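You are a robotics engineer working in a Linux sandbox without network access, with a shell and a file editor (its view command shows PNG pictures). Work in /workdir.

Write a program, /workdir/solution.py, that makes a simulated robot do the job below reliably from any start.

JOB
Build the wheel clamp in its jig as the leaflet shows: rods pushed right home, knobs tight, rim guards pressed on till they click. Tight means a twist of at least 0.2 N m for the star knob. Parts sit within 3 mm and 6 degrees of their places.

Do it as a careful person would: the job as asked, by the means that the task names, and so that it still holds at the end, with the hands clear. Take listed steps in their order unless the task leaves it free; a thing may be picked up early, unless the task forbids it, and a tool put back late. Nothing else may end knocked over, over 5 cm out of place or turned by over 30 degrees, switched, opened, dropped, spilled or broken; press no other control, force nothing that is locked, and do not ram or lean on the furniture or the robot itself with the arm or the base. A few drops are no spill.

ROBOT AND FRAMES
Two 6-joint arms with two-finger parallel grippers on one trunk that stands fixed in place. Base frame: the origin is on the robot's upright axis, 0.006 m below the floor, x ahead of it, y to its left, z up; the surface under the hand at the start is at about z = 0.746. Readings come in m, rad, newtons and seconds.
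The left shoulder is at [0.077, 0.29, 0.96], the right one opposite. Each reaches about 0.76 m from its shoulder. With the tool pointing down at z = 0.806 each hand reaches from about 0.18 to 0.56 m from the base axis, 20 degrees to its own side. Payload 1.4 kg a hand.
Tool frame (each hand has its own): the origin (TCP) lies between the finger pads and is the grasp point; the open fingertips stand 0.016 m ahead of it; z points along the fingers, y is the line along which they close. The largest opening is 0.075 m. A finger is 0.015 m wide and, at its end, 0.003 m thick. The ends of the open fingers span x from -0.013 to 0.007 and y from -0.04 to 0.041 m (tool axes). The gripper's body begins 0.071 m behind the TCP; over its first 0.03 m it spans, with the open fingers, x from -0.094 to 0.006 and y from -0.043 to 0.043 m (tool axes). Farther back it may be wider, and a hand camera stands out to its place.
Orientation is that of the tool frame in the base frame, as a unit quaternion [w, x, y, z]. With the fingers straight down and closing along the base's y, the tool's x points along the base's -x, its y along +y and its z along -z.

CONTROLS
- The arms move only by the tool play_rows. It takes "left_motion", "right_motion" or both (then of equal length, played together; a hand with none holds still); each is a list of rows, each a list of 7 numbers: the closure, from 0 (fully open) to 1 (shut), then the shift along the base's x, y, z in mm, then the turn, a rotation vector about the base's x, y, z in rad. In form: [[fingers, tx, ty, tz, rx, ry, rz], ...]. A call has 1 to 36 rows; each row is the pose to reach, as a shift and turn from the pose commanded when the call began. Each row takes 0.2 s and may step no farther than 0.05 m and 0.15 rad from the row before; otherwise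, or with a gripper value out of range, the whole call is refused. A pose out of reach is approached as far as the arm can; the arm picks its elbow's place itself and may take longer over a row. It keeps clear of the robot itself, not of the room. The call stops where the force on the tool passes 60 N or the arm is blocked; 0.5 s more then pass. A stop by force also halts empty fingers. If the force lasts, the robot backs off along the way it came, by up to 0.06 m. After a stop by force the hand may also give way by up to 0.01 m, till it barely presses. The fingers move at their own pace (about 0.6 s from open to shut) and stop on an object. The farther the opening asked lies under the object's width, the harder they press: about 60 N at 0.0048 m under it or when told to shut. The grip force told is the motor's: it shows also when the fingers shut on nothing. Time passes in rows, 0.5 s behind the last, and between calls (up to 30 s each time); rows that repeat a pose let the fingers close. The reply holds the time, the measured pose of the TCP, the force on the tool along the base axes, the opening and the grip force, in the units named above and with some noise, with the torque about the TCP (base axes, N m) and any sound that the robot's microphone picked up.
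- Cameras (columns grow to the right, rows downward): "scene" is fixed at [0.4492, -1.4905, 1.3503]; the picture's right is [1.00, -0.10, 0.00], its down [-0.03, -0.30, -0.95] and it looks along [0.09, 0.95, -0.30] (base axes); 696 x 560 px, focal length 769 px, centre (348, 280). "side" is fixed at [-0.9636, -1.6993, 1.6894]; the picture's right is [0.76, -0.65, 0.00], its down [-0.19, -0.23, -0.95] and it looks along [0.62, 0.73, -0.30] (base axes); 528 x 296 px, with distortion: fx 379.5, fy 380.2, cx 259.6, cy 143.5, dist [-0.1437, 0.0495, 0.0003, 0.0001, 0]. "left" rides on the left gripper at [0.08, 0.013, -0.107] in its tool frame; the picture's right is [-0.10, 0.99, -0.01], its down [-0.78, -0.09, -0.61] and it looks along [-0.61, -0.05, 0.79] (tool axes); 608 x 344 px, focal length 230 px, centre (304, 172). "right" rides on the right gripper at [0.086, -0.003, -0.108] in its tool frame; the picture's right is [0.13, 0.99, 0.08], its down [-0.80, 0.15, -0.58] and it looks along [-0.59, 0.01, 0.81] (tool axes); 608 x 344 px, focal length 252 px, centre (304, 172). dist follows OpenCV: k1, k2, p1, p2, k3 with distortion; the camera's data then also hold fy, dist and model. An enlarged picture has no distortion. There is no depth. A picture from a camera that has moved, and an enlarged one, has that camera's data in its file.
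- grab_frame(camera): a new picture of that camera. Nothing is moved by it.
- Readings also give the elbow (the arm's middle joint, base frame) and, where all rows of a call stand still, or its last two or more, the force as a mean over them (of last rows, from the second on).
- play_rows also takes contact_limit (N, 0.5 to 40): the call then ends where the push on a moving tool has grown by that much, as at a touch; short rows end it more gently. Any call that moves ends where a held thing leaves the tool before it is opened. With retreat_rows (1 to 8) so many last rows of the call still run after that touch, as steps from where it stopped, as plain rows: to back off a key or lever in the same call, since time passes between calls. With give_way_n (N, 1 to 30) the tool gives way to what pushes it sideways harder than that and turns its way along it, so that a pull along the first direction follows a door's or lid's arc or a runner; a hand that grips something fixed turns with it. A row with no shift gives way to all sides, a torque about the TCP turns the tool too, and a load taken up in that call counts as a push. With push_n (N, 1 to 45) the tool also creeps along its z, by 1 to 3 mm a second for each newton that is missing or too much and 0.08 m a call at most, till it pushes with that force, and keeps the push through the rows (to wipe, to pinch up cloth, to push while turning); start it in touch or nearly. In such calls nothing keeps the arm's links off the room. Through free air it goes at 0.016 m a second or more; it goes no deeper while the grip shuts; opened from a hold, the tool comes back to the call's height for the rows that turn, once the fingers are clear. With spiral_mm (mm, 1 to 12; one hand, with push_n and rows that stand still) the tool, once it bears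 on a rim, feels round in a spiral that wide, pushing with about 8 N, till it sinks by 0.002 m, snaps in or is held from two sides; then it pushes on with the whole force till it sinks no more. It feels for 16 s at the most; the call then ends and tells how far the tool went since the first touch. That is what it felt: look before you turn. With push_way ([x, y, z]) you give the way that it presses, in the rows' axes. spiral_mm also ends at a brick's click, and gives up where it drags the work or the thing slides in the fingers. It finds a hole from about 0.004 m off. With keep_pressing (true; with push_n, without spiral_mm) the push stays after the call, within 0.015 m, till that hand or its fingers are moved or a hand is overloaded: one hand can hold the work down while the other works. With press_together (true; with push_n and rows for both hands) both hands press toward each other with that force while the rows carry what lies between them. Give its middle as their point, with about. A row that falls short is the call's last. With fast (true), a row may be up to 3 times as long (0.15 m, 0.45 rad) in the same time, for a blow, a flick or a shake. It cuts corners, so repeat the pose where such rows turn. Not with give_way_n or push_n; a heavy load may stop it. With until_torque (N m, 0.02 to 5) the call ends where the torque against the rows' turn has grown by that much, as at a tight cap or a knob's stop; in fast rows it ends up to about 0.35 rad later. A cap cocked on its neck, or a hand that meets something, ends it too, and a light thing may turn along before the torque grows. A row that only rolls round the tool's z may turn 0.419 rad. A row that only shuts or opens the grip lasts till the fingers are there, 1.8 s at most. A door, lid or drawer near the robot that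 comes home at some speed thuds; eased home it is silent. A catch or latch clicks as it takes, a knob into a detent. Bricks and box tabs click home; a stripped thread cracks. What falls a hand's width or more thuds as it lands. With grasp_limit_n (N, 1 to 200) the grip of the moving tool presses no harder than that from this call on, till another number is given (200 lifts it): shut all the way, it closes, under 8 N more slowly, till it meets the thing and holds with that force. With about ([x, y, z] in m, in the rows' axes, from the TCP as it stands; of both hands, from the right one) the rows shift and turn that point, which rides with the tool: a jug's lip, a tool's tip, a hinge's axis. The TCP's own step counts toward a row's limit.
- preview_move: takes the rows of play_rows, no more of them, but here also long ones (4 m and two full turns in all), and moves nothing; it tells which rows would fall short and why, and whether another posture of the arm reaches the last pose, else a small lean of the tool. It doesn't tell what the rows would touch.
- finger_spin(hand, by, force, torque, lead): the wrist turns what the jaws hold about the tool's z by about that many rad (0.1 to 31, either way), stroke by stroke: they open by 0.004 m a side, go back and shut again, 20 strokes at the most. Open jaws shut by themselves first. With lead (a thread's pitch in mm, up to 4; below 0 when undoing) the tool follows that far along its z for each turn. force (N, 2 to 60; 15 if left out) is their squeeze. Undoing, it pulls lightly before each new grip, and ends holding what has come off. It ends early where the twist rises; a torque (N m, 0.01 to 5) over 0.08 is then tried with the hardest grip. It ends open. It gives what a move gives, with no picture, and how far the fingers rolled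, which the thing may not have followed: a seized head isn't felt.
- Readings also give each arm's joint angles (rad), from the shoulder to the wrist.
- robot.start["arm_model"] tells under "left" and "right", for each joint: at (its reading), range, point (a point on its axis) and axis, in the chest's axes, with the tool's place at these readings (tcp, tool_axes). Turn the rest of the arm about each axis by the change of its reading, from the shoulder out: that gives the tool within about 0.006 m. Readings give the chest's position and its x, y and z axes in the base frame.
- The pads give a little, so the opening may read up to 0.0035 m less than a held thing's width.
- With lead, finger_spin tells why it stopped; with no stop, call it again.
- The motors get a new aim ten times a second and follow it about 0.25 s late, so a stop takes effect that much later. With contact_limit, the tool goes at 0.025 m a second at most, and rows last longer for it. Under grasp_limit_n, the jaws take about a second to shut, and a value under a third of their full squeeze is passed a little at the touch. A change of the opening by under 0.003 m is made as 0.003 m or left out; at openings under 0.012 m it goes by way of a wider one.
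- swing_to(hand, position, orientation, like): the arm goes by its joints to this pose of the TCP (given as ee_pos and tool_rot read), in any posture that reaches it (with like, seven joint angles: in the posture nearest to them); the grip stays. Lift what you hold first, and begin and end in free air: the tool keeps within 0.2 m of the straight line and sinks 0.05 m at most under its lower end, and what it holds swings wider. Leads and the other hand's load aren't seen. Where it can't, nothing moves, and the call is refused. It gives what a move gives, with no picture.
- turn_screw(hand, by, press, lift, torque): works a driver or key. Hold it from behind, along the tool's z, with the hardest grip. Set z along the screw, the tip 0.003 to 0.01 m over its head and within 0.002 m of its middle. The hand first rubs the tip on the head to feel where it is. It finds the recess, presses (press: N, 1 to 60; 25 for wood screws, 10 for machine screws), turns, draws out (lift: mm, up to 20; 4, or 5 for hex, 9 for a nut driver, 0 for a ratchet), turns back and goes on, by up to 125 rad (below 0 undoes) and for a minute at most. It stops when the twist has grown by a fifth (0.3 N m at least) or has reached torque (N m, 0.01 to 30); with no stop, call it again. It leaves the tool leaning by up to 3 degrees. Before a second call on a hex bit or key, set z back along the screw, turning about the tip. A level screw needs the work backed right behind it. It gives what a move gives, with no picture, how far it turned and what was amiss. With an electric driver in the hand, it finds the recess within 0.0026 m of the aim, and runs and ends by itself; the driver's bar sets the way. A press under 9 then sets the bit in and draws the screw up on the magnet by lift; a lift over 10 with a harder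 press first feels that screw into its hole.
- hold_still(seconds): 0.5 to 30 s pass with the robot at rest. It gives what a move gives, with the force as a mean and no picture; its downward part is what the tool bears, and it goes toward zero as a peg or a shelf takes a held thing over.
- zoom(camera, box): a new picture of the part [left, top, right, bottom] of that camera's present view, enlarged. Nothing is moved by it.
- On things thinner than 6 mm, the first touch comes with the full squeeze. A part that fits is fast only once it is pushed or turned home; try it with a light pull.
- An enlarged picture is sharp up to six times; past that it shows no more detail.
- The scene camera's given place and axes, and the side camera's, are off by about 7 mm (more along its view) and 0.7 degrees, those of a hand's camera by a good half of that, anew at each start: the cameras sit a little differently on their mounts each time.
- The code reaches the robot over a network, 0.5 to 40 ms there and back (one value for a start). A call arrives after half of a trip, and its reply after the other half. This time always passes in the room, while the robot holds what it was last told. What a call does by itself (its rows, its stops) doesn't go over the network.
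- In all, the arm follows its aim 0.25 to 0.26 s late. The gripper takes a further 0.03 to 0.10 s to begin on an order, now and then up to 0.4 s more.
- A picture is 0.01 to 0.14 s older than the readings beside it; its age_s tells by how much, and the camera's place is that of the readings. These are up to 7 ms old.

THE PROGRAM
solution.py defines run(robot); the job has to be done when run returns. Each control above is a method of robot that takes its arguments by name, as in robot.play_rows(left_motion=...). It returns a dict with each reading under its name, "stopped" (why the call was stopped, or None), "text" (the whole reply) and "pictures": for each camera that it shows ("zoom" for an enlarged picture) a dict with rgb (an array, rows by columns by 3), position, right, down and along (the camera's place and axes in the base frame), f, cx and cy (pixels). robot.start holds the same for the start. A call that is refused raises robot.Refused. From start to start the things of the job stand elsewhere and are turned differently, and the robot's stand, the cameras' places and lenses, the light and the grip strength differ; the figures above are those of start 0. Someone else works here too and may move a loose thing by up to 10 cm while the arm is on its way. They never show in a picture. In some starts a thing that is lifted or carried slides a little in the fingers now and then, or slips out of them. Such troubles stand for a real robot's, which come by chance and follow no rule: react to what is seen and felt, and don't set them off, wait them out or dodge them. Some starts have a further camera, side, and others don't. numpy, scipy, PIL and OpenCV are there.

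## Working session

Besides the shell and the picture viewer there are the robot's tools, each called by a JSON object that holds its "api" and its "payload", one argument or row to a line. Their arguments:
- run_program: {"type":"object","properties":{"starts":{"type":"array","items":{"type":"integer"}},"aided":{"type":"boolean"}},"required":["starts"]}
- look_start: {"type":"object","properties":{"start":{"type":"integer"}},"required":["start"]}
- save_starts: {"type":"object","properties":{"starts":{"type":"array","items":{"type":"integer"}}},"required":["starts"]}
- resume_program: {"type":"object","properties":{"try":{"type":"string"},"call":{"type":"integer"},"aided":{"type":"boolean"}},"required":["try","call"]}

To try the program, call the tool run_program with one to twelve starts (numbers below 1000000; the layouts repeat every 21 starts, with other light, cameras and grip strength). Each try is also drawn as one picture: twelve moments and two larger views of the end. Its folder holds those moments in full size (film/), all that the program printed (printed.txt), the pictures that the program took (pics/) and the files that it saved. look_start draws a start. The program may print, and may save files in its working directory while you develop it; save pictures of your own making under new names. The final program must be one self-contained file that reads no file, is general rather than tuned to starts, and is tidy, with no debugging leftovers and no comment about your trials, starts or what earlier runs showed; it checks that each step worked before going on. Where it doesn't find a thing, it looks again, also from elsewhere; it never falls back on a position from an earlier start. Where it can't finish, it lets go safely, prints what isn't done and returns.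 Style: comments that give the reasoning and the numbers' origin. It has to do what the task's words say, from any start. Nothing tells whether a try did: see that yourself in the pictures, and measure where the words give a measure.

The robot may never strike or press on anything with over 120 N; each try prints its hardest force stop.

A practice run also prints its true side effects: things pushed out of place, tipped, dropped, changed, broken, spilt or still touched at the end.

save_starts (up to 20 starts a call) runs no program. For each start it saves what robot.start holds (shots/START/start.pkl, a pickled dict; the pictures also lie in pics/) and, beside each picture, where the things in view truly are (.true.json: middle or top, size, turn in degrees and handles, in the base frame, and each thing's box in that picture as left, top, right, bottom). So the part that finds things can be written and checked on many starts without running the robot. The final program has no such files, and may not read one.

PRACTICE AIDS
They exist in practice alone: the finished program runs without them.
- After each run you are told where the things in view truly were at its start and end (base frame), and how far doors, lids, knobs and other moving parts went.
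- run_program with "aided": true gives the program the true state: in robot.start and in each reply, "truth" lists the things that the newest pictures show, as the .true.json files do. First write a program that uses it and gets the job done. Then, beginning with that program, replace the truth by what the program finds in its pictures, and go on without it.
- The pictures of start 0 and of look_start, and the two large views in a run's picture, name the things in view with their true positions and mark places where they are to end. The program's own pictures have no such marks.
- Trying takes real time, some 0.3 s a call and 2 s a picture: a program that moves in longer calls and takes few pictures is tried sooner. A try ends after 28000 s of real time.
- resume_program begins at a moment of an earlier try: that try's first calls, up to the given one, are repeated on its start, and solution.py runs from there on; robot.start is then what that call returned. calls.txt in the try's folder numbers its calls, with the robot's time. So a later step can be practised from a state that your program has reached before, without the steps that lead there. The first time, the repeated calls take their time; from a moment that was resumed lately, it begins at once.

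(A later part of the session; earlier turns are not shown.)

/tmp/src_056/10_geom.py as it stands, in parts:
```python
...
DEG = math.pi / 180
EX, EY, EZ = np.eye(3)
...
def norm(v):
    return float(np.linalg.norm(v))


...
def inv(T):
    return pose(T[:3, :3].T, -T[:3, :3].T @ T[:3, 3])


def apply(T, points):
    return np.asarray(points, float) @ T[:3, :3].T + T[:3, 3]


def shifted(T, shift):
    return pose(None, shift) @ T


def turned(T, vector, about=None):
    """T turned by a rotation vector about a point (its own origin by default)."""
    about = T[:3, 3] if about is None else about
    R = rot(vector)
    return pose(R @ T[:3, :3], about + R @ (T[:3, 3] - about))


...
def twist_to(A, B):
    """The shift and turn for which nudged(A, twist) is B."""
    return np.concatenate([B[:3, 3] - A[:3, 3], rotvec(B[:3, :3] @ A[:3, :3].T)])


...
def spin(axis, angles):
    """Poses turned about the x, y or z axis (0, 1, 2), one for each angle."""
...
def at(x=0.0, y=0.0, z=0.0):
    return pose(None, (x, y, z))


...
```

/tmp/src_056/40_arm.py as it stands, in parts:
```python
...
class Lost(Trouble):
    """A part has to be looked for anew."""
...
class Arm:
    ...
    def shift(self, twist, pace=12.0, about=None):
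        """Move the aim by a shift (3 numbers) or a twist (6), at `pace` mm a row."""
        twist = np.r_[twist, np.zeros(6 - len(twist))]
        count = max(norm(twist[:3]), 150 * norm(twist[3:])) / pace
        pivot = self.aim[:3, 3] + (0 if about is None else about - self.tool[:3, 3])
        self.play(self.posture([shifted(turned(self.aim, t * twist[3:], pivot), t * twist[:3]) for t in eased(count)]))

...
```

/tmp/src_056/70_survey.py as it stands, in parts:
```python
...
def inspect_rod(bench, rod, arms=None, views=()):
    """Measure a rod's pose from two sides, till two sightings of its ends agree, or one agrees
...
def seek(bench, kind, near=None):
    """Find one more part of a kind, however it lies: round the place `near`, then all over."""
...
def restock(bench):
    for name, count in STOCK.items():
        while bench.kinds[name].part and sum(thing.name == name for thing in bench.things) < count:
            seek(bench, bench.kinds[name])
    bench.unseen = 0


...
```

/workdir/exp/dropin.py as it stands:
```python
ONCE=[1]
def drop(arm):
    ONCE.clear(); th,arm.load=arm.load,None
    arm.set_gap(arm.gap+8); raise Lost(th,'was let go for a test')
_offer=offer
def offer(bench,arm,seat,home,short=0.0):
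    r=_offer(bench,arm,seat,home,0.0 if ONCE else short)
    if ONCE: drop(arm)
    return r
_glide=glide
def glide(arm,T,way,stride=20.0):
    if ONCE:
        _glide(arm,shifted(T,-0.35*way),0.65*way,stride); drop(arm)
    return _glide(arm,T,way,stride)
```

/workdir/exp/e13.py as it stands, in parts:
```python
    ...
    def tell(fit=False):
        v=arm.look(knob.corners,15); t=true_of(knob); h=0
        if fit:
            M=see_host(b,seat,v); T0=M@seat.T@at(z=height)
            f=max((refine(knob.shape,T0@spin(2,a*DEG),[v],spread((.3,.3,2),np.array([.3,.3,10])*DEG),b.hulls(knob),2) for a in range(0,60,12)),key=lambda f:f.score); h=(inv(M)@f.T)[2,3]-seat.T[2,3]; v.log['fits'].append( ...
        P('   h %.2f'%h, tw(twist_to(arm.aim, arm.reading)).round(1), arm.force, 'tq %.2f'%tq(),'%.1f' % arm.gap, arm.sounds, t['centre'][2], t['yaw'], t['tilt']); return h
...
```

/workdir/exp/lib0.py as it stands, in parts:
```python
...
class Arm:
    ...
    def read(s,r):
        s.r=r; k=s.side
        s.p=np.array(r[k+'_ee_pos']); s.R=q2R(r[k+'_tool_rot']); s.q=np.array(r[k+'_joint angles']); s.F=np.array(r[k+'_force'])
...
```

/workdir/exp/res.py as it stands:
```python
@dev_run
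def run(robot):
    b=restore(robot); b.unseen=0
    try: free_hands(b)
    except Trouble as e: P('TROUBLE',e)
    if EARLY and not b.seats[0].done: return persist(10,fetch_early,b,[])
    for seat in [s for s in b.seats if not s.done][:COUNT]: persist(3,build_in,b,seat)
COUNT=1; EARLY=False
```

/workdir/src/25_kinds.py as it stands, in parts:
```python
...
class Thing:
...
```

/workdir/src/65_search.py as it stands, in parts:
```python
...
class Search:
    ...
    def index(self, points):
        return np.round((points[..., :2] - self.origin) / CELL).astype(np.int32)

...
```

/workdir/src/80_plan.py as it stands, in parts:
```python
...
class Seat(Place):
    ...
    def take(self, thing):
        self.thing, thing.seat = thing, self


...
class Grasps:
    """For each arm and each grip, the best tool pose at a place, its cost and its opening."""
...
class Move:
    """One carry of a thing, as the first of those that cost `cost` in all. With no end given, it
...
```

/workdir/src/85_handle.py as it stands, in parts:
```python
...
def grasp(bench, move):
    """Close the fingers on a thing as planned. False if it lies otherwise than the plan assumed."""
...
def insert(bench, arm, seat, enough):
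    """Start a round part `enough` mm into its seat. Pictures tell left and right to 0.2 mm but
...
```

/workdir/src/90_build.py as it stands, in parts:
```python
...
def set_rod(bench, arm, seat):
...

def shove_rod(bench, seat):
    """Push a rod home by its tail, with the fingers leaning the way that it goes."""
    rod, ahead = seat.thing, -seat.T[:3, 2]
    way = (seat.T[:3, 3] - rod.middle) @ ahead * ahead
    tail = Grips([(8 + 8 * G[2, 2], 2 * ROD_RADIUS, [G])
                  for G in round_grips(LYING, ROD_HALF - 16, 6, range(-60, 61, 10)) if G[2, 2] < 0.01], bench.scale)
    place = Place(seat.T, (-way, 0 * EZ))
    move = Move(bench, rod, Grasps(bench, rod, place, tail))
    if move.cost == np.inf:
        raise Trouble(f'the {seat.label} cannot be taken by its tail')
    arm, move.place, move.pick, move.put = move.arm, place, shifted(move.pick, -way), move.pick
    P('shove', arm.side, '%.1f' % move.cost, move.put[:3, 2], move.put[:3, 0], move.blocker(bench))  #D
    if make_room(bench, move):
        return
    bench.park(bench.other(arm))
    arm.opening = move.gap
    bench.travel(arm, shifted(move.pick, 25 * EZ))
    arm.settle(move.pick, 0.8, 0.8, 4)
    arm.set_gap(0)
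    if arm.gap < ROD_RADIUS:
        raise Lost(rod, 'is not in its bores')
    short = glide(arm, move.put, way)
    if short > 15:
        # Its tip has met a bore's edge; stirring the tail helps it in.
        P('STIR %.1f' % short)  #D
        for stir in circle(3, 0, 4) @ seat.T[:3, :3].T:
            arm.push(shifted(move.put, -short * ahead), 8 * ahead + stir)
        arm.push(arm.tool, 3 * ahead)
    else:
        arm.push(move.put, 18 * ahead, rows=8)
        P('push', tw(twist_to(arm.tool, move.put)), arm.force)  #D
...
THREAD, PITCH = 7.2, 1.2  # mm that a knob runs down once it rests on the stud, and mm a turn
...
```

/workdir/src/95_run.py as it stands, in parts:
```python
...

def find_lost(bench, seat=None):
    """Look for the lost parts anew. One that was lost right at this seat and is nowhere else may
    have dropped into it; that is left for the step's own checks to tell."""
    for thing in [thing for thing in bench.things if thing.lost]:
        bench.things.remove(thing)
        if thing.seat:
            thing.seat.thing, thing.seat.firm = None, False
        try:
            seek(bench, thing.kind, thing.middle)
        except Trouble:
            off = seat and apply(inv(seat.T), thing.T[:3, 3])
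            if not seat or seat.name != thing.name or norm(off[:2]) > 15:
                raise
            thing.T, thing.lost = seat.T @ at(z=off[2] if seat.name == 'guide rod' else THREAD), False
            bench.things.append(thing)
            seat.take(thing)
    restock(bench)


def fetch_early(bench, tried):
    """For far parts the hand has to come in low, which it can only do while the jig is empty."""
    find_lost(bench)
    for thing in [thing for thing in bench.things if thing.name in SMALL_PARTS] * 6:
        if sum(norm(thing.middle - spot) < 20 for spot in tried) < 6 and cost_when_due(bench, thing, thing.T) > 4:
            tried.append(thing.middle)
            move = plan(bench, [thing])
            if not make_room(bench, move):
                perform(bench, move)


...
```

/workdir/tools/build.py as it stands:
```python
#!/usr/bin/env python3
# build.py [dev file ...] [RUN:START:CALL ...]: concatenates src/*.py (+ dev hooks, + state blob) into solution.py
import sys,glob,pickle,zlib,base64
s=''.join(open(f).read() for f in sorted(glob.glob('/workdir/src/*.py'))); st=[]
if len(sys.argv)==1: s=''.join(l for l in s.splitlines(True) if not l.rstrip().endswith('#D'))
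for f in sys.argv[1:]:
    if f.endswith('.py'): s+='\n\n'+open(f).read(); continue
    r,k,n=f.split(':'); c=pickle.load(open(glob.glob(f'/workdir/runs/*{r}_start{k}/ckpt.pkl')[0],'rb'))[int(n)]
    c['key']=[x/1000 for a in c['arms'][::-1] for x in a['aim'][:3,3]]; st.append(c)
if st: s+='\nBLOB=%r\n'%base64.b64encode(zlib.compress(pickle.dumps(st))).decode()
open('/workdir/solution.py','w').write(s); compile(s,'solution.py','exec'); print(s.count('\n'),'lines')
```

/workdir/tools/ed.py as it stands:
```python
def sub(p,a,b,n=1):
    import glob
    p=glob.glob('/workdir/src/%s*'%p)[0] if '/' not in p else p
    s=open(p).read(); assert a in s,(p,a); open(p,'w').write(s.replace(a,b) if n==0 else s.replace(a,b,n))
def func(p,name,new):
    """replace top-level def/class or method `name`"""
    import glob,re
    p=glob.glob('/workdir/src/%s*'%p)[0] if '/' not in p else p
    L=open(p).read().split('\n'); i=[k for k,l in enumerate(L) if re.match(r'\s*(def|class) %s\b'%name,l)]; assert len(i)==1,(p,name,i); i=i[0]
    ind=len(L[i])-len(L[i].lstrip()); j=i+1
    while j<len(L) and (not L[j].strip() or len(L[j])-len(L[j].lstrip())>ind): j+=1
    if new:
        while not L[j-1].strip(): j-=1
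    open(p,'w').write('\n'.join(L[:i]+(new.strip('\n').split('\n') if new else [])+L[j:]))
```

View /workdir/runs/061_start56/film.png

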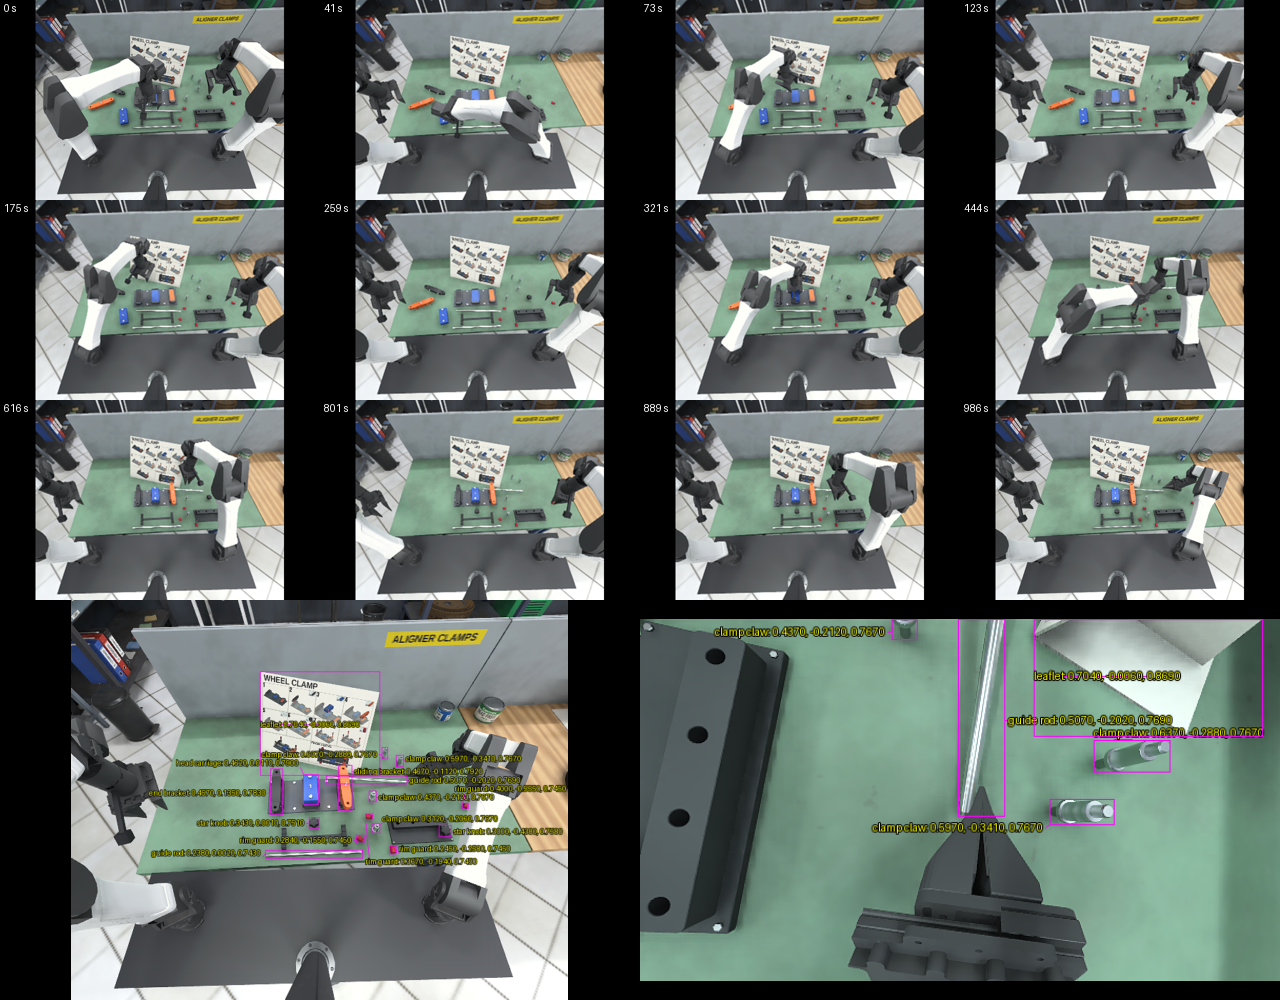

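```bash
cd /workdir && cat > /tmp/e.py <<'EOF'
import sys; sys.path.insert(0,'tools')
from ed import *
func('95_','find_lost','''def dropped_in(bench, seat, thing):
    """Whether a part was lost so near its seat that it may be in it; the step's own checks will
    tell. A rod that has got only into the first bore hangs there with its tail down."""
    off = apply(inv(seat.T), thing.T[:3, 3])
    if seat.name != thing.name or norm(off[:2]) > 15:
        return False
    if seat.name != 'guide rod':
        thing.T = shifted(seat.T, THREAD * EZ)
        return True
    mouth = seat.depth - thing.shape.bounds[1, 2]
    for droop in (8, 0, 4, 12):
        thing.T = seat.T @ at(z=mouth) @ spin(0, droop * DEG) @ at(z=off[2] - mouth)
        if inspect_rod(bench, thing):
            return True
    return False


def find_lost(bench, seat=None):
    """Look for the lost parts anew: on the bench, and failing that in the seat that is due."""
    for thing in [thing for thing in bench.things if thing.lost]:
        bench.things.remove(thing)
        if thing.seat:
            thing.seat.thing, thing.seat.firm = None, False
        try:
            seek(bench, thing.kind, thing.middle)
        except Trouble:
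            if not (seat and dropped_in(bench, seat, thing)):
                raise
            thing.lost = False
            bench.things.append(thing)
            seat.take(thing)
    restock(bench)
''')
sub('90_', """    arm, move.place, move.pick, move.put = move.arm, place, shifted(move.pick, -way), move.pick
""", """    arm, move.place, move.pick, move.put = move.arm, place, rod.T @ inv(seat.T) @ move.pick, move.pick
""")
sub('90_', """        raise Lost(rod, 'is not in its bores')
""", """        raise Lost(rod, 'is not in its bores')
    arm.shift(twist_to(move.pick, shifted(move.put, -way)), 6)  # lifts a tail that hangs down
""")
EOF
python3 /tmp/e.py; python3 tools/build.py exp/hook.py exp/res.py exp/dropin.py 052:56:166 052:56:229 052:56:535 052:56:981 052:56:1120
```

```text
3224 lines
```

{"api": "resume_program", "payload": {
  "try": "052_start56",
  "call": 229
}}

```text
start 56: the program ran to its end; ended at 784 s after 258 calls; force stops 0; side effects: none; picture: runs/062_start56/film.png
truly, at the start (base frame, m): end bracket middle [0.527, 0.324, 0.751], turned -23.0 degrees; head carriage middle [0.314, 0.227, 0.758], turned -77.0 degrees; sliding bracket middle [0.412, 0.396, 0.758], turned 24.0 degrees; guide rod middle [0.238, 0.002, 0.743], turned 1.0 degrees; guide rod middle [0.352, -0.012, 0.743], turned 178.0 degrees; clamp claw middle [0.597, -0.341, 0.767], turned 52.0 degrees; clamp claw middle [0.637, -0.288, 0.767], turned 19.0 degrees; clamp claw middle [0.437, -0.212, 0.767], turned 59.0 degrees; clamp claw middle [0.517, -0.313, 0.767], turned -64.0 degrees; star knob middle [0.3, -0.438, 0.758], turned -140.0 degrees; star knob middle [0.448, -0.386, 0.751], turned 170.0 degrees; rim guard middle [0.284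, -0.155, 0.745], turned -131.0 degrees; rim guard middle [0.245, -0.258, 0.745], turned 7.0 degrees; rim guard middle [0.367, -0.194, 0.745], turned -106.0 degrees; rim guard middle [0.4, -0.555, 0.745], turned -117.0 degrees
truly, at the end (base frame, m): end bracket middle [0.457, 0.135, 0.783], turned -88.0 degrees; head carriage middle [0.462, 0.011, 0.79], turned -88.0 degrees; sliding bracket middle [0.466, -0.112, 0.792], turned 92.0 degrees; guide rod middle [0.238, 0.002, 0.743], turned 1.0 degrees; guide rod middle [0.507, -0.202, 0.769], turned 160.0 degrees; clamp claw middle [0.597, -0.341, 0.767], turned 52.0 degrees; clamp claw middle [0.637, -0.288, 0.767], turned 19.0 degrees; clamp claw middle [0.437, -0.212, 0.767], turned 59.0 degrees; clamp claw middle [0.313, -0.206, 0.767], turned -63.0 degrees; star knob middle [0.3, -0.438, 0.758], turned -140.0 degrees; star knob middle [0.343, 0.004, 0.751], turned -178.0 degrees; rim guard middle [0.284, -0.155, 0.745], turned -131.0 degrees; rim guard middle [0.245, -0.258, 0.745], turned 7.0 degrees; rim guard middle [0.367, -0.194, 0.745], turned -106.0 degrees; leaflet middle [0.704, -0.006, 0.869], turned -107.0 degrees; chrome polish tin middle [0.878, -0.602, 0.767], turned -16.0 degrees
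```

```bash
cd /workdir && tools/lg 062 56 68 999 | grep -v "star knob\|lower\|hold" | tail -50
```

```text
[145] locate guide rod 0.00 0 [0. 0. 0. 0. 0. 0.] dz 1.0 None
[147] locate guide rod 0.00 0 [0. 0. 0. 0. 0. 0.] dz 1.0 None
[147] locate guide rod 0.00 0 [0. 0. 0. 0. 0. 0.] dz 1.0 None
[149] locate guide rod 0.00 0 [0. 0. 0. 0. 0. 0.] dz 1.0 None
[149] locate guide rod 0.00 0 [0. 0. 0. 0. 0. 0.] dz 1.0 None
[149] locate guide rod 0.00 0 [0. 0. 0. 0. 0. 0.] dz 1.0 None
[155] locate guide rod 0.06 0 [0. 0. 0. 1.24 0.02 -0. ] dz -14.0 None
[157] locate guide rod 0.01 0 [0. 0. 0. 1.24 0.02 -0. ] dz -14.0 None
[157] locate guide rod 0.01 0 [0. 0. 0. 1.24 0.02 -0. ] dz -14.0 None
[159] locate guide rod 0.06 0 [0. 0. 0. 1.24 0.02 -0. ] dz -14.0 None
[159] locate guide rod 0.06 0 [0. 0. 0. 1.24 0.02 -0. ] dz -14.0 None
[159] locate guide rod 0.01 0 [0. 0. 0. 1.24 0.02 -0. ] dz -14.0 None
[230] locate guide rod 0.84 2 [2.77 -1.14 -7.85 0.92 0.11 -0.52] dz 0.0 None
[230] shove right 2.3 [0.11 0.65 -0.75] [-0.14 0.76 0.63] <<run_path>.Thing object at 0x7f4c862ef330>
[250] shove right 2.3 [0.11 0.65 -0.75] [-0.14 0.76 0.63] None
[253] TROUBLE the right hand has met something
[256] shove right 2.3 [0.11 0.65 -0.75] [-0.14 0.76 0.63] None
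[258] TROUBLE the right hand has met something
Traceback (most recent call last):
 File "solution.py", line 3163, in run
 try: body(ROBOT)
 ~~~~^^^^^^^
 File "solution.py", line 3205, in run
 for seat in [s for s in b.seats if not s.done][:COUNT]: persist(3,build_in,b,seat)
 ~~~~~~~^^^^^^^^^^^^^^^^^^^
 File "solution.py", line 3104, in persist
 return step(bench, *arguments)
 File "solution.py", line 3085, in build_in
 finish(bench, seat, arm)
 ~~~~~~^^^^^^^^^^^^^^^^^^
 File "solution.py", line 2923, in finish_rod
 shove_rod(bench, seat)
 ~~~~~~~~~^^^^^^^^^^^^^
 File "solution.py", line 2878, in shove_rod
 arm.settle(move.pick, 0.8, 0.8, 4)
 ~~~~~~~~~~^^^^^^^^^^^^^^^^^^^^^^^^
 File "solution.py", line 1180, in settle
 raise Trouble(f'the {self.side} hand has met something')
<run_path>.Trouble: the right hand has met something
[258] end; cpu 26
```

```bash
cd /workdir && sed -n 1,40p src/80_plan.py; sed -n 98,340p src/80_plan.py
```

```text
# ---------------------------------------------------------------------------------------------
# Planning. A part can go from one place to another if one arm can hold it in the same grip at
# both. Where no grip serves, it is set down on the way, to be taken anew or by the other hand.
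# ---------------------------------------------------------------------------------------------

HOVER = 40.0  # mm over a grip, from where the hand goes straight down
SPARE = (14.0, 7.0)  # how much wider than a part the fingers open: as a rule, and in a tight spot
ROD_HELD = 135.0  # mm of a rod that are pushed in before it is let go: it then lies in two brackets
IN_THE_WAY = 12.0  # the cost of having to move another part first; one move costs about 3
TOO_TIGHT = 1000.0
ASLANT = math.sin(28 * DEG)  # from this lean to the side on, one finger lies under what is held
SMALL_PARTS = ('star knob', 'clamp claw', 'rim guard')  # those that come after the rods
# How far a part may lean when it is let go and still fall onto the intended face: half to three
# quarters of the angle at which it would tip over.
LEANS = {'rim guard': (0, -10, 10, -20, 20), 'star knob': (0, -8, 8), **dict.fromkeys(POCKET_Y, (0, -30, 30))}


def upwards(T):
    """The way up from a spot; close to the robot's stand it leans away from that."""
    return EZ + np.clip((STAND_HALF[0] + 45 - T[0, 3]) / HOVER, 0, 0.6) * EX


def way_out(tool):
    """The way in which open fingers come off a part: up, unless one of them lies under it."""
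    return -tool[:3, 2] if abs(tool[2, 1]) > ASLANT else upwards(tool)


class Place:
    """A pose for a part, with the shifts from it that the part passes on its way there."""
    fussy = 1  # how much an upright hand and an easy reach are worth
    twins = None  # the turns in which the part may lie there, if not just those that look alike
    awkward_arm = None  # one that should bring the part only if the other cannot

    def __init__(self, T, way=None, leans=(0,)):
        self.T, self.way, self.leans = T, way or (HOVER * upwards(T), 0 * EZ), leans


class Seat(Place):

def room_costs(bench, arm, thing, tools, gap):
    """How tight it is for the hand at these poses round a thing. Fingertips may come right down
    on what is fixed, and within 2.5 mm of its sides. The rest of the hand should keep well clear
    of it, and nothing may touch a loose part."""
    balls, others = hand_balls(gap, arm.mount), bench.but(thing)
    fingers = balls[:, 2] > -55
    fixed, loose = ([other for other in others if other.movable == flag] for flag in (False, True))
    body = np.minimum(bench.clearance(tools, balls[~fingers], fixed), bench.motor_clearance(arm, tools))
    aslant = np.abs(tools[:, 2, 1]) > ASLANT  # such a hand also needs the room behind it
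    body[aslant] = np.minimum(body[aslant], bench.clearance(tools[aslant] @ at(z=-HOVER), balls[~fingers], fixed))
    return (short_of(bench.clearance(shifted(tools, 2.5 * EZ), balls[fingers], fixed), 6, 2.5) + 2 * short_of(body, 14, 1)
            + np.minimum(2 * short_of(bench.clearance(tools, balls, loose, False), 15, 4), IN_THE_WAY))


def sight_costs(bench, arm, thing, tools):
    """A cost for those poses in which something stands between the camera and the fingertips."""
    line = np.pad(np.linspace(arm.mount[:3, 3], PAD, 16)[2:-2], ((0, 0), (0, 1)))
    return 8 * (bench.clearance(tools, line, [other for other in bench.but(thing) if not other.loose], False) < 2)


def best_tools(bench, arm, thing, place, grips):
    """For each grip, the best tool pose at a place, its cost, and how wide to open there."""
    tools, leaning = poses_at(thing.kind, place, grips.poses)
    bound = reach_costs(arm, tools, place) + bench.mishap_costs(tools) + leaning[:, None] + grips.costs / 2
    costs, gaps = np.full(bound.shape, np.inf), np.zeros(bound.shape)
    rank = bound.argsort(0).argsort(0)
    # Room is slow to work out, so poses are tried in order of promise till none can do better.
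    for first, last in ((0, 1), (1, 4), (4, 12), (12, 40)):
        for (extra, spare), width in itertools.product(enumerate(SPARE), set(grips.widths)):
            k = (rank >= first) & (rank < last) & (bound + extra + 0.7 < costs.min(0)) & (grips.widths == width)
            if k.any():
                there = shifted(tools[k], place.way[-1])
                new = bound[k] + extra + room_costs(bench, arm, thing, there, width + spare)
                new += sight_costs(bench, arm, thing, there)
                gaps[k] = np.where(new < costs[k], width + spare, gaps[k])
                costs[k] = np.minimum(new, costs[k])
    best = costs.argmin(0), np.arange(len(grips.poses))
    return tools[best], costs[best], gaps[best]


def poses_at(kind, place, grips):
    """Tool poses for each grip (second axis) and each way that a part may lie or lean at a place."""
    twins = kind.twins if place.twins is None else place.twins
    lying = (place.T @ twins)[:, None] + np.zeros_like(grips)
    middle, floor = apply(place.T, kind.middle), apply(place.T, kind.shape.corners)[:, 2].min()
    poses = []
    for lean in place.leans:
        T = lying.copy()
        if lean:
            # A bracket leans about its length, a small part about the line from pad to pad.
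            axes = lying[..., :3, 0] if kind.name in POCKET_Y else (lying @ grips)[..., :3, 1]
            R = Rotation.from_rotvec(axes.reshape(-1, 3) * lean * DEG).as_matrix().reshape(*T.shape[:2], 3, 3)
            T[..., :3, :] = R @ shifted(T, -middle)[..., :3, :]
            lowest = (T[..., 2, :3] @ kind.shape.corners.T).min(-1) + T[..., 2, 3]
            T[..., :3, 3] += middle * [1, 1, 0] + (floor - lowest)[..., None] * EZ
        poses.append(T @ grips)
    return np.vstack(poses), np.repeat(np.abs(place.leans) / 15, len(twins))


class Grasps:
    """For each arm and each grip, the best tool pose at a place, its cost and its opening."""

    def __init__(self, bench, thing, place, grips=None):
        self.place, self.grips = place, grips or thing.kind.grips
        self.tools, self.costs, self.gaps = map(np.array, zip(*(
            best_tools(bench, arm, thing, place, self.grips) for arm in bench.arms)))


class Move:
    """One carry of a thing, as the first of those that cost `cost` in all. With no end given, it
    is laid wherever that is easiest once it is in the hand."""

    def __init__(self, bench, thing, start, end=None, cost=None):
        costs = start.costs + (end.costs if end else 0)
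        a, g = np.unravel_index(costs.argmin(), costs.shape)
        self.thing, self.arm, self.place = thing, bench.arms[a], end and end.place
        self.cost, self.gap = costs.min() if cost is None else cost, start.gaps[a, g]
        self.pick, self.put = start.tools[a, g], end and end.tools[a, g]
        self.rough, self.drags = start.grips is thing.kind.rough, start.grips is thing.kind.drags

    def room(self, bench, other):
        """How far another thing stays from the hand and from what it carries."""
        def leaving(tool):
            tools = np.array([shifted(tool, share * HOVER * way_out(tool)) for share in (0, 0.5, 1)])
            return bench.clearance(tools, hand, [other], False).min()

        hand = hand_balls(self.gap, self.arm.mount)
        if self.place is None:
            return leaving(self.pick)
        path = np.array([shifted(self.put, shift) for shift in np.linspace(*self.place.way, 20)])
        return min(leaving(self.pick), bench.clearance(path, self.laden, [other], False).min(), leaving(path[-1]))

    @property
    def laden(self):
        return np.vstack([hand_balls(self.gap, self.arm.mount), self.thing.kind.balls(inv(self.pick) @ self.thing.T)])

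    def blocker(self, bench):
        return next((other for other in bench.but(self.thing) if other.movable and self.room(bench, other) < 3.9), None)


def free_places(bench, thing, rests, waiting=None):
    """Places on the mat, well clear of everything, of the way that the rods have to go, and of
    the move that is `waiting` for this thing to make room. Those near both arms come first."""
    grid = np.stack(np.meshgrid(range(100, 900, 10), range(-800, 801, 10), [bench.table + 3], indexing='ij'), -1)
    spots, kind = grid.reshape(-1, 3), thing.kind
    room = np.min([bench.on_mat(spots) / 2.5] + [other.distance(spots, 150) for other in bench.but(thing)], 0)
    if thing.name in SMALL_PARTS and any(seat.name == 'guide rod' and not seat.done for seat in bench.seats):
        across, along, _ = apply(inv(bench.jig.T), spots).T
        room = np.minimum(room, np.maximum(np.abs(across) - 75, along))
    far = np.sort([np.linalg.norm((spots - arm.base[:3, 3])[:, :2], axis=1) for arm in bench.arms], 0)
    places, leans = [], LEANS.get(thing.name, (0,))
    if thing.name in POCKET_Y and thing.T[2, 2] > 0.5:
        rests, leans = rests[:1], (0,)  # a bracket that is upright is kept so
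    for rest in rests:
        rest = at(*-apply(rest, kind.middle)[:2]) @ rest
        for lying in spin(2, heading(bench.jig.T[:3, 0]) + np.arange(0, kind.period(rest), 45 * DEG)) @ rest:
            steps = np.unique(np.round(kind.balls(lying)[:, :2] / 10).astype(int) @ [grid.shape[1], 1])
            least = room.take(np.arange(len(spots))[:, None] + steps, mode='clip').min(1)
            merits = np.where((least > 12) & (far[0] < 620), np.minimum(least, 45) - far[1] / 15, -np.inf)
            for _ in range(12):
                if merits.max() > -np.inf:
                    spot = spots[merits.argmax()]
                    merits[np.linalg.norm(spots - spot, axis=1) < 80] = -np.inf
                    T = shifted(lying, spot - 3 * EZ)
                    if (bench.clearance(T[None], kind.balls(), bench.but(thing), False)[0] > 8
                            and (not waiting or waiting.room(bench, Thing(kind, T)) > 15)):
                        places.append(Place(T, leans=leans))
    return places


def carry_costs(starts, ends):
    """The cost of one carry from each of the starts to each of the ends."""
    first, last = (np.array([grasps.costs.ravel() for grasps in some]) for some in (starts, ends))
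    here, there = (np.array([grasps.place.T[:3, 3] for grasps in some]) for some in (starts, ends))
    return 3 + (first[:, None] + last).min(2) + np.linalg.norm(here[:, None] - there, axis=2) / 500


def square_moves(bench, things, seat, waiting):
    """First moves in a square grip: straight to the seat, or if that is hard by way of other places."""
    starts = {thing: Grasps(bench, thing, Place(thing.T)) for thing in things}
    goals = {thing: Grasps(bench, thing, seat) for thing in things} if seat else {}
    moves = [Move(bench, thing, starts[thing], goal, carry_costs([starts[thing]], [goal])[0, 0])
             for thing, goal in goals.items()]
    thing, kind = min(things, key=lambda thing: starts[thing].costs.min()), things[0].kind
    for rests, enough in ((kind.rests[:1], 9), (kind.rests, 25)):
        if min((move.cost for move in moves), default=np.inf) < enough or starts[thing].costs.min() >= TOO_TIGHT:
            break
        places = free_places(bench, thing, rests, waiting)
        if not places:
            continue
        puts = [Grasps(bench, thing, place) for place in places]
        if seat is None:
            onward = 2 * np.array([cost_when_due(bench, thing, place.T) for place in places])
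        else:
            picks = [Grasps(bench, thing, Place(place.T)) for place in places] if any(places[0].leans) else puts
            onward, between = carry_costs(picks, [goals[thing]])[:, 0], carry_costs(picks, puts)
            for _ in range(3):
                onward = np.minimum(onward, (between + onward).min(1))
        totals = carry_costs([starts[thing]], puts)[0] + onward
        moves.append(Move(bench, thing, starts[thing], puts[totals.argmin()], totals.min()))
    return moves


def pinned(bench, thing):
    """Whether a thing lies under another, such as a bracket's ear, and cannot go straight up."""
    lifted = np.array([shifted(thing.T, height * EZ) for height in range(30, 100, 10)])
    return bench.clearance(lifted, thing.kind.balls(), [other for other in bench.things if other.seat], False).min() < 3


def ways_from_under(bench, thing):
    """Free shifts, first up and then sideways, after which a thing can go right up; short ones first.
    It is raised just off the ground, or else to between the rack's top and the brackets' ears."""
    ways = []
    for way in np.vstack([circle(length, rise, 12) for rise in (5, 24) for length in (20, 35, 50)]):
        path = np.array([shifted(thing.T, way * [share, share, 1]) for share in (0.1, 0.4, 0.7, 1)])
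        if (bench.clearance(path, thing.kind.balls(), bench.but(thing), False).min() > 1
                and not any(pinned(bench, Thing(thing.kind, T)) for T in path[2:])):
            ways.append(way)
    return ways


def when_due(bench, thing):
    """The bench as it will be when a part's turn comes, with the clamp built that far."""
    turn = max(k for k, seat in enumerate(bench.seats) if seat.name == thing.name)
    later = copy.copy(bench)
    later.things = ([other for other in bench.things if not other.kind.part]
                    + [Thing(bench.kinds[seat.name], seat.T, seat) for seat in bench.seats[:turn]])
    return later


def cost_when_due(bench, thing, T):
    """How hard a part would be to take from this pose when its turn comes."""
    later = when_due(bench, thing)
    return TOO_TIGHT if pinned(later, Thing(thing.kind, T)) else Grasps(later, thing, Place(T)).costs.min()


def aim_drag(bench, move):
    """Choose the way in which a thing is slid, or a rod rolled, to where it is easier to take.
    False if that way is barred, or no grip serves at its end either."""
    def taking(way):
        return min(Grasps(bench, thing, Place(shifted(thing.T, way)), grips).costs.min() + extra
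                   for grips, extra in ((thing.kind.grips, 0), (thing.kind.rough, 10)) if len(grips.poses))

    def room(way):
        path = np.array([shifted(move.pick, share * way) for share in np.linspace(0, 1, 9)])
        return bench.clearance(path, move.laden, [other for other in bench.things if not other.loose], False)

    def barred(way):
        off_mat = min(bench.on_mat(thing.corners).min(), 15) - bench.on_mat(thing.corners + way).min()
        return max(min(room(way)[0], 3) - room(way).min(), off_mat, 0)

    def dislike(way):
        return (min(taking(way), 50) + 30 * pinned(bench, Thing(thing.kind, shifted(thing.T, way))) - room(way).mean()
                + 100 * barred(way) - 100 * min(move.arm.joints(shifted(move.pick, way))[1], 0.6))

    thing = move.thing
    ways = unit(np.cross(thing.T[:3, 2], [EZ, -EZ])) if thing.name == 'guide rod' else circle(1, 0, 16)
    # A knob should come so near that it is within reach even if it falls over.
    lengths = (80, 55, 30) if thing.name == 'star knob' else (40, 25, 15)
    way = min((length * way for length in lengths for way in ways), key=dislike)
    move.place, move.put = Place(shifted(thing.T, way), (-way, 0 * EZ)), shifted(move.pick, way)
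    return taking(way) < TOO_TIGHT and barred(way) < 2


def plan(bench, things, seat=None, waiting=None):
    """The first move of the easiest way to get one of the things to the seat, or just aside."""
    for thing in things:
        thing.T = grounded(bench, thing.kind, thing.T, thing.middle + EZ)
    kind = things[0].kind
    free = [thing for thing in things if not pinned(bench, thing) or ways_from_under(bench, thing)]
    free = free or ([] if len(kind.drags.poses) else things)
    moves = square_moves(bench, free, seat, waiting) if free else []
    for some, grips in ((free, kind.rough), (things, kind.drags)):
        if len(grips.poses) and not any(move.cost < TOO_TIGHT for move in moves):
            moves += [Move(bench, thing, Grasps(bench, thing, Place(thing.T), grips)) for thing in some]
    if not any(move.cost < np.inf for move in moves):
        raise Lost(things[0], 'lies where no grip serves')
    best = min(moves, key=lambda move: move.cost)
    if best.drags and not aim_drag(bench, best):
        # Then a grip that is only a little too tight is the better try.
        return min(moves, key=lambda move: move.cost + 5 * TOO_TIGHT * move.drags)
    return best
```

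```bash
cd /workdir && cat > /tmp/e.py <<'EOF'
import sys; sys.path.insert(0,'tools')
from ed import *
sub('90_', """    arm, move.place, move.pick, move.put = move.arm, place, rod.T @ inv(seat.T) @ move.pick, move.pick
""", """    arm, move.place, move.pick, move.put = move.arm, place, shifted(move.pick, -way), move.pick
""")
sub('90_', """    arm.shift(twist_to(move.pick, shifted(move.put, -way)), 6)  # lifts a tail that hangs down
""", "")
sub('90_', '''def shove_rod(bench, seat):''', '''def retake_rod(bench, seat, rod):
    """A rod that slips once it is in the first bore hangs there with its tail down. It is taken
    as it was held, lifted level, drawn out and set anew."""
    level = seat.T @ at(z=apply(inv(seat.T), rod.middle)[2])
    mouth = apply(seat.T, (seat.depth - rod.shape.bounds[1, 2]) * EZ)
    move = Move(bench, rod, Grasps(bench, rod, seat))
    grip, out = inv(seat.T) @ move.pick, shifted(move.pick, seat.way[0])
    for droop in (8, 0, 4, 12):
        rod.T = turned(level, droop * DEG * seat.T[:3, 0], mouth)
        if inspect_rod(bench, rod):
            move.pick = rod.T @ grip
            if grasp(bench, move):
                move.arm.shift(twist_to(move.arm.tool, level @ grip), 6)
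                glide(move.arm, out, (out - level @ grip)[:3, 3])
                return set_rod(bench, move.arm, seat)
    raise Lost(rod, 'was not found')


def shove_rod(bench, seat):''')
s=open('src/95_run.py').read()
a=s.index('def dropped_in'); b=s.index('def fetch_early')
s=s[:a]+'''def find_lost(bench, seat=None):
    """Look for the lost parts anew. One that was lost right at this seat and is nowhere else may
    have dropped into it; that is left for the step's own checks to tell."""
    for thing in [thing for thing in bench.things if thing.lost]:
        bench.things.remove(thing)
        if thing.seat:
            thing.seat.thing, thing.seat.firm = None, False
        try:
            seek(bench, thing.kind, thing.middle)
        except Trouble:
            if not seat or seat.name != thing.name or norm(apply(inv(seat.T), thing.middle)[:2]) > 15:
                raise
            thing, bench.unseen = Thing(thing.kind, thing.T), 0
            bench.things.append(thing)
            if thing.name == 'guide rod':
                retake_rod(bench, seat, thing)
            else:
                thing.T = shifted(seat.T, THREAD * EZ)
                seat.take(thing)
    restock(bench)


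'''+s[b:]
open('src/95_run.py','w').write(s)
EOF
python3 /tmp/e.py; python3 tools/build.py exp/hook.py exp/res.py exp/dropin.py 052:56:166 052:56:229 052:56:535 052:56:981 052:56:1120
```

```text
3229 lines
```

{"api": "resume_program", "payload": {
  "try": "052_start56",
  "call": 229
}}

```text
start 56: the program ran to its end; ended at 941 s after 326 calls; force stops 0; side effects: none; picture: runs/063_start56/film.png
truly, at the start (base frame, m): end bracket middle [0.527, 0.324, 0.751], turned -23.0 degrees; head carriage middle [0.314, 0.227, 0.758], turned -77.0 degrees; sliding bracket middle [0.412, 0.396, 0.758], turned 24.0 degrees; guide rod middle [0.238, 0.002, 0.743], turned 1.0 degrees; guide rod middle [0.352, -0.012, 0.743], turned 178.0 degrees; clamp claw middle [0.597, -0.341, 0.767], turned 52.0 degrees; clamp claw middle [0.637, -0.288, 0.767], turned 19.0 degrees; clamp claw middle [0.437, -0.212, 0.767], turned 59.0 degrees; clamp claw middle [0.517, -0.313, 0.767], turned -64.0 degrees; star knob middle [0.3, -0.438, 0.758], turned -140.0 degrees; star knob middle [0.448, -0.386, 0.751], turned 170.0 degrees; rim guard middle [0.284, -0.155, 0.745], turned -131.0 degrees; rim guard middle [0.245, -0.258, 0.745], turned 7.0 degrees; rim guard middle [0.367, -0.194, 0.745], turned -106.0 degrees; rim guard middle [0.4, -0.555, 0.745], turned -117.0 degrees
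truly, at the end (base frame, m): end bracket middle [0.458, 0.135, 0.783], turned -88.0 degrees; head carriage middle [0.463, 0.012, 0.79], turned -88.0 degrees; sliding bracket middle [0.467, -0.109, 0.79], turned 92.0 degrees; guide rod middle [0.238, 0.002, 0.743], turned 1.0 degrees; guide rod middle [0.501, -0.007, 0.782], turned -178.0 degrees; clamp claw middle [0.597, -0.341, 0.767], turned 52.0 degrees; clamp claw middle [0.637, -0.288, 0.767], turned 19.0 degrees; clamp claw middle [0.437, -0.212, 0.767], turned 59.0 degrees; clamp claw middle [0.314, -0.205, 0.767], turned -63.0 degrees; star knob middle [0.3, -0.438, 0.758], turned -140.0 degrees; star knob middle [0.448, -0.386, 0.751], turned 170.0 degrees; rim guard middle [0.284, -0.155, 0.745], turned -131.0 degrees; rim guard middle [0.245, -0.258, 0.745], turned 7.0 degrees; rim guard middle [0.367, -0.194, 0.745], turned -106.0 degrees; rim guard middle [0.4, -0.555, 0.745], turned -117.0 degrees; leaflet middle [0.704, -0.006, 0.869], turned -107.0 degrees
```

```bash
cd /workdir && tools/lg 063 56 160 999 | grep -v "star knob\|lower\|hold\|glide" | tail -50
```

```text
[160] locate guide rod 0.02 0 [0. 0. 0. -0.62 -0.08 -0. ] dz -4.7 None
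[160] locate guide rod 0.00 0 [0. 0. 0. -0.62 -0.08 -0. ] dz -4.7 None
[163] locate guide rod 0.00 0 [0. 0. 0. -0.62 -0.08 -0. ] dz -4.7 None
[163] locate guide rod 0.00 0 [0. 0. 0. -0.62 -0.08 -0. ] dz -4.7 None
[163] locate guide rod 0.00 0 [0. 0. 0. -0.62 -0.08 -0. ] dz -4.7 None
[169] locate guide rod 0.00 0 [0. 0. 0. 0.52 -0.16 -0. ] dz 1.2 None
[172] locate guide rod 0.02 0 [0. 0. 0. 0.52 -0.16 -0. ] dz 1.2 None
[172] locate guide rod 0.00 0 [0. 0. 0. 0.52 -0.16 -0. ] dz 1.2 None
[175] locate guide rod 0.00 0 [0. 0. 0. 0.52 -0.16 -0. ] dz 1.2 None
[175] locate guide rod 0.00 0 [0. 0. 0. 0.52 -0.16 -0. ] dz 1.2 None
[175] locate guide rod 0.00 0 [0. 0. 0. 0.52 -0.16 -0. ] dz 1.2 None
[247] locate guide rod 0.00 0 [0. 0. 0. 0. 0. 0.] dz -1.4 None
[249] locate guide rod 0.00 0 [0. 0. 0. 0. 0. 0.] dz -1.4 None
[249] locate guide rod 0.00 0 [0. 0. 0. 0. 0. 0.] dz -1.4 None
[252] locate guide rod 0.00 0 [0. 0. 0. 0. 0. 0.] dz -1.4 None
[252] locate guide rod 0.00 0 [0. 0. 0. 0. 0. 0.] dz -1.4 None
[252] locate guide rod 0.00 0 [0. 0. 0. 0. 0. 0.] dz -1.4 None
[257] locate guide rod 0.78 2 [3.83 1.6 -8.95 0.42 0.15 -0.95] dz 0.0 None
[259] locate guide rod 0.88 0 [-5.15 -0.25 0.03 0.01 -0.17 1.12] dz 0.0 None
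[261] locate guide rod 0.86 1 [0.43 -3.62 3.9 0.9 0.05 -0.07] dz 0.0 None
[265] locate guide rod 0.65 0 [-0.01 -0. 0. -0. 0.02 -0.15] dz 0.0 None
[267] locate guide rod 0.57 0 [0.15 0.01 -0.02 0. -0. 0. ] dz 0.0 None
[282] host 0.64 261 [0.08 0.24 1.94 -0.23 -0.05 -0.17] slidi
[284] host 0.55 334 [-1.09 0.95 1.51 -0.21 0.58 -0.18] slidi
[284] rod 0.90 2 [1.31 -0.43 -0.43 -0.24 -0.01 -0.51] [array([0. , 0.3 , 0.95]), array([-0.9 , 0.13, 0.42])]
[284] miss [-0.4 -0.01 -1.94 -0.54 -0.02 -0.52] None
[302] short 0.6
[305] shove right 2.2 [-0.02 0.64 -0.77] [-0.03 0.77 0.64] None
[321] push [2.37 -3.76 -1.6 -0.7 -0.2 -0.51] [-1. -16.1 1. ]
[326] host 0.67 354 [-1.58 1.45 0.96 -0.14 0.21 0.45] slidi
[326] rod short 0.0 seen 1.9 score 0.48 1
[326] CKPT far guide rod
[326] end; cpu 26
```

{"api": "resume_program", "payload": {
  "try": "052_start56",
  "call": 166
}}

```text
start 56: the program ran to its end; ended at 385 s after 82 calls; force stops 0; side effects: none; picture: runs/064_start56/film.png
truly, at the start (base frame, m): end bracket middle [0.527, 0.324, 0.751], turned -23.0 degrees; head carriage middle [0.314, 0.227, 0.758], turned -77.0 degrees; sliding bracket middle [0.412, 0.396, 0.758], turned 24.0 degrees; guide rod middle [0.238, 0.002, 0.743], turned 1.0 degrees; guide rod middle [0.352, -0.012, 0.743], turned 178.0 degrees; clamp claw middle [0.597, -0.341, 0.767], turned 52.0 degrees; clamp claw middle [0.637, -0.288, 0.767], turned 19.0 degrees; clamp claw middle [0.437, -0.212, 0.767], turned 59.0 degrees; clamp claw middle [0.517, -0.313, 0.767], turned -64.0 degrees; star knob middle [0.3, -0.438, 0.758], turned -140.0 degrees; star knob middle [0.448, -0.386, 0.751], turned 170.0 degrees; rim guard middle [0.284, -0.155, 0.745], turned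 -131.0 degrees; rim guard middle [0.245, -0.258, 0.745], turned 7.0 degrees; rim guard middle [0.367, -0.194, 0.745], turned -106.0 degrees; rim guard middle [0.4, -0.555, 0.745], turned -117.0 degrees
truly, at the end (base frame, m): end bracket middle [0.457, 0.135, 0.783], turned -88.0 degrees; head carriage middle [0.462, 0.012, 0.79], turned -88.0 degrees; sliding bracket middle [0.412, 0.396, 0.758], turned 24.0 degrees; guide rod middle [0.238, 0.002, 0.743], turned 1.0 degrees; guide rod middle [0.352, -0.012, 0.743], turned 178.0 degrees; clamp claw middle [0.597, -0.341, 0.767], turned 52.0 degrees; clamp claw middle [0.637, -0.288, 0.767], turned 19.0 degrees; clamp claw middle [0.437, -0.212, 0.767], turned 59.0 degrees; clamp claw middle [0.517, -0.313, 0.767], turned -64.0 degrees; star knob middle [0.3, -0.438, 0.758], turned -140.0 degrees; star knob middle [0.448, -0.386, 0.751], turned 170.0 degrees; rim guard middle [0.284, -0.155, 0.745], turned -131.0 degrees; rim guard middle [0.245, -0.258, 0.745], turned 7.0 degrees; rim guard middle [0.367, -0.194, 0.745], turned -106.0 degrees; rim guard middle [0.4, -0.555, 0.745], turned -117.0 degrees; leaflet middle [0.704, -0.006, 0.869], turned -107.0 degrees
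```

{"api": "resume_program", "payload": {
  "try": "052_start56",
  "call": 535
}}

```text
start 56: the program ran to its end; ended at 1581 s after 400 calls; force stops 0; side effects: none; picture: runs/065_start56/film.png
truly, at the start (base frame, m): end bracket middle [0.527, 0.324, 0.751], turned -23.0 degrees; head carriage middle [0.314, 0.227, 0.758], turned -77.0 degrees; sliding bracket middle [0.412, 0.396, 0.758], turned 24.0 degrees; guide rod middle [0.238, 0.002, 0.743], turned 1.0 degrees; guide rod middle [0.352, -0.012, 0.743], turned 178.0 degrees; clamp claw middle [0.597, -0.341, 0.767], turned 52.0 degrees; clamp claw middle [0.637, -0.288, 0.767], turned 19.0 degrees; clamp claw middle [0.437, -0.212, 0.767], turned 59.0 degrees; clamp claw middle [0.517, -0.313, 0.767], turned -64.0 degrees; star knob middle [0.3, -0.438, 0.758], turned -140.0 degrees; star knob middle [0.448, -0.386, 0.751], turned 170.0 degrees; rim guard middle [0.284, -0.155, 0.745], turned -131.0 degrees; rim guard middle [0.245, -0.258, 0.745], turned 7.0 degrees; rim guard middle [0.367, -0.194, 0.745], turned -106.0 degrees; rim guard middle [0.4, -0.555, 0.745], turned -117.0 degrees
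truly, at the end (base frame, m): end bracket middle [0.458, 0.135, 0.783], turned -88.0 degrees; head carriage middle [0.462, 0.012, 0.79], turned -88.0 degrees; sliding bracket middle [0.467, -0.109, 0.79], turned 92.0 degrees; guide rod middle [0.426, -0.01, 0.782], turned 2.0 degrees; guide rod middle [0.501, -0.007, 0.782], turned -178.0 degrees; clamp claw middle [0.597, -0.341, 0.767], turned 52.0 degrees; clamp claw middle [0.637, -0.288, 0.767], turned 19.0 degrees; clamp claw middle [0.334, 0.175, 0.767], turned 83.0 degrees; clamp claw middle [0.313, -0.206, 0.767], turned -62.0 degrees; star knob middle [0.3, -0.438, 0.758], turned -140.0 degrees; star knob middle [0.462, 0.012, 0.813], turned 178.0 degrees; rim guard middle [0.284, -0.155, 0.745], turned -131.0 degrees; rim guard middle [0.245, -0.258, 0.745], turned 7.0 degrees; rim guard middle [0.367, -0.194, 0.745], turned -106.0 degrees; rim guard middle [0.4, -0.555, 0.745], turned -117.0 degrees; leaflet middle [0.704, -0.006, 0.869], turned -107.0 degrees
```

{"api": "resume_program", "payload": {
  "try": "052_start56",
  "call": 981
}}

```text
start 56: the program ran to its end; ended at 1968 s after 205 calls; force stops 0; side effects: none; picture: runs/066_start56/film.png
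truly, at the start (base frame, m): end bracket middle [0.527, 0.324, 0.751], turned -23.0 degrees; head carriage middle [0.314, 0.227, 0.758], turned -77.0 degrees; sliding bracket middle [0.412, 0.396, 0.758], turned 24.0 degrees; guide rod middle [0.238, 0.002, 0.743], turned 1.0 degrees; guide rod middle [0.352, -0.012, 0.743], turned 178.0 degrees; clamp claw middle [0.597, -0.341, 0.767], turned 52.0 degrees; clamp claw middle [0.637, -0.288, 0.767], turned 19.0 degrees; clamp claw middle [0.437, -0.212, 0.767], turned 59.0 degrees; clamp claw middle [0.517, -0.313, 0.767], turned -64.0 degrees; star knob middle [0.3, -0.438, 0.758], turned -140.0 degrees; star knob middle [0.448, -0.386, 0.751], turned 170.0 degrees; rim guard middle [0.284, -0.155, 0.745], turned -131.0 degrees; rim guard middle [0.245, -0.258, 0.745], turned 7.0 degrees; rim guard middle [0.367, -0.194, 0.745], turned -106.0 degrees; rim guard middle [0.4, -0.555, 0.745], turned -117.0 degrees
truly, at the end (base frame, m): end bracket middle [0.458, 0.135, 0.783], turned -88.0 degrees; head carriage middle [0.462, 0.012, 0.79], turned -88.0 degrees; sliding bracket middle [0.466, -0.11, 0.79], turned 92.0 degrees; guide rod middle [0.426, -0.011, 0.782], turned 2.0 degrees; guide rod middle [0.5, -0.008, 0.782], turned -178.0 degrees; clamp claw middle [0.597, -0.341, 0.767], turned 52.0 degrees; clamp claw middle [0.637, -0.288, 0.767], turned 19.0 degrees; clamp claw middle [0.531, 0.136, 0.81], turned -49.0 degrees; clamp claw middle [0.313, -0.206, 0.767], turned -62.0 degrees; star knob middle [0.466, -0.11, 0.813], turned 99.0 degrees; star knob middle [0.462, 0.012, 0.813], turned -46.0 degrees; rim guard middle [0.284, -0.155, 0.745], turned -131.0 degrees; rim guard middle [0.245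, -0.258, 0.745], turned 7.0 degrees; rim guard middle [0.367, -0.194, 0.745], turned -106.0 degrees; rim guard middle [0.4, -0.555, 0.745], turned -117.0 degrees; leaflet middle [0.704, -0.006, 0.869], turned -107.0 degrees
```

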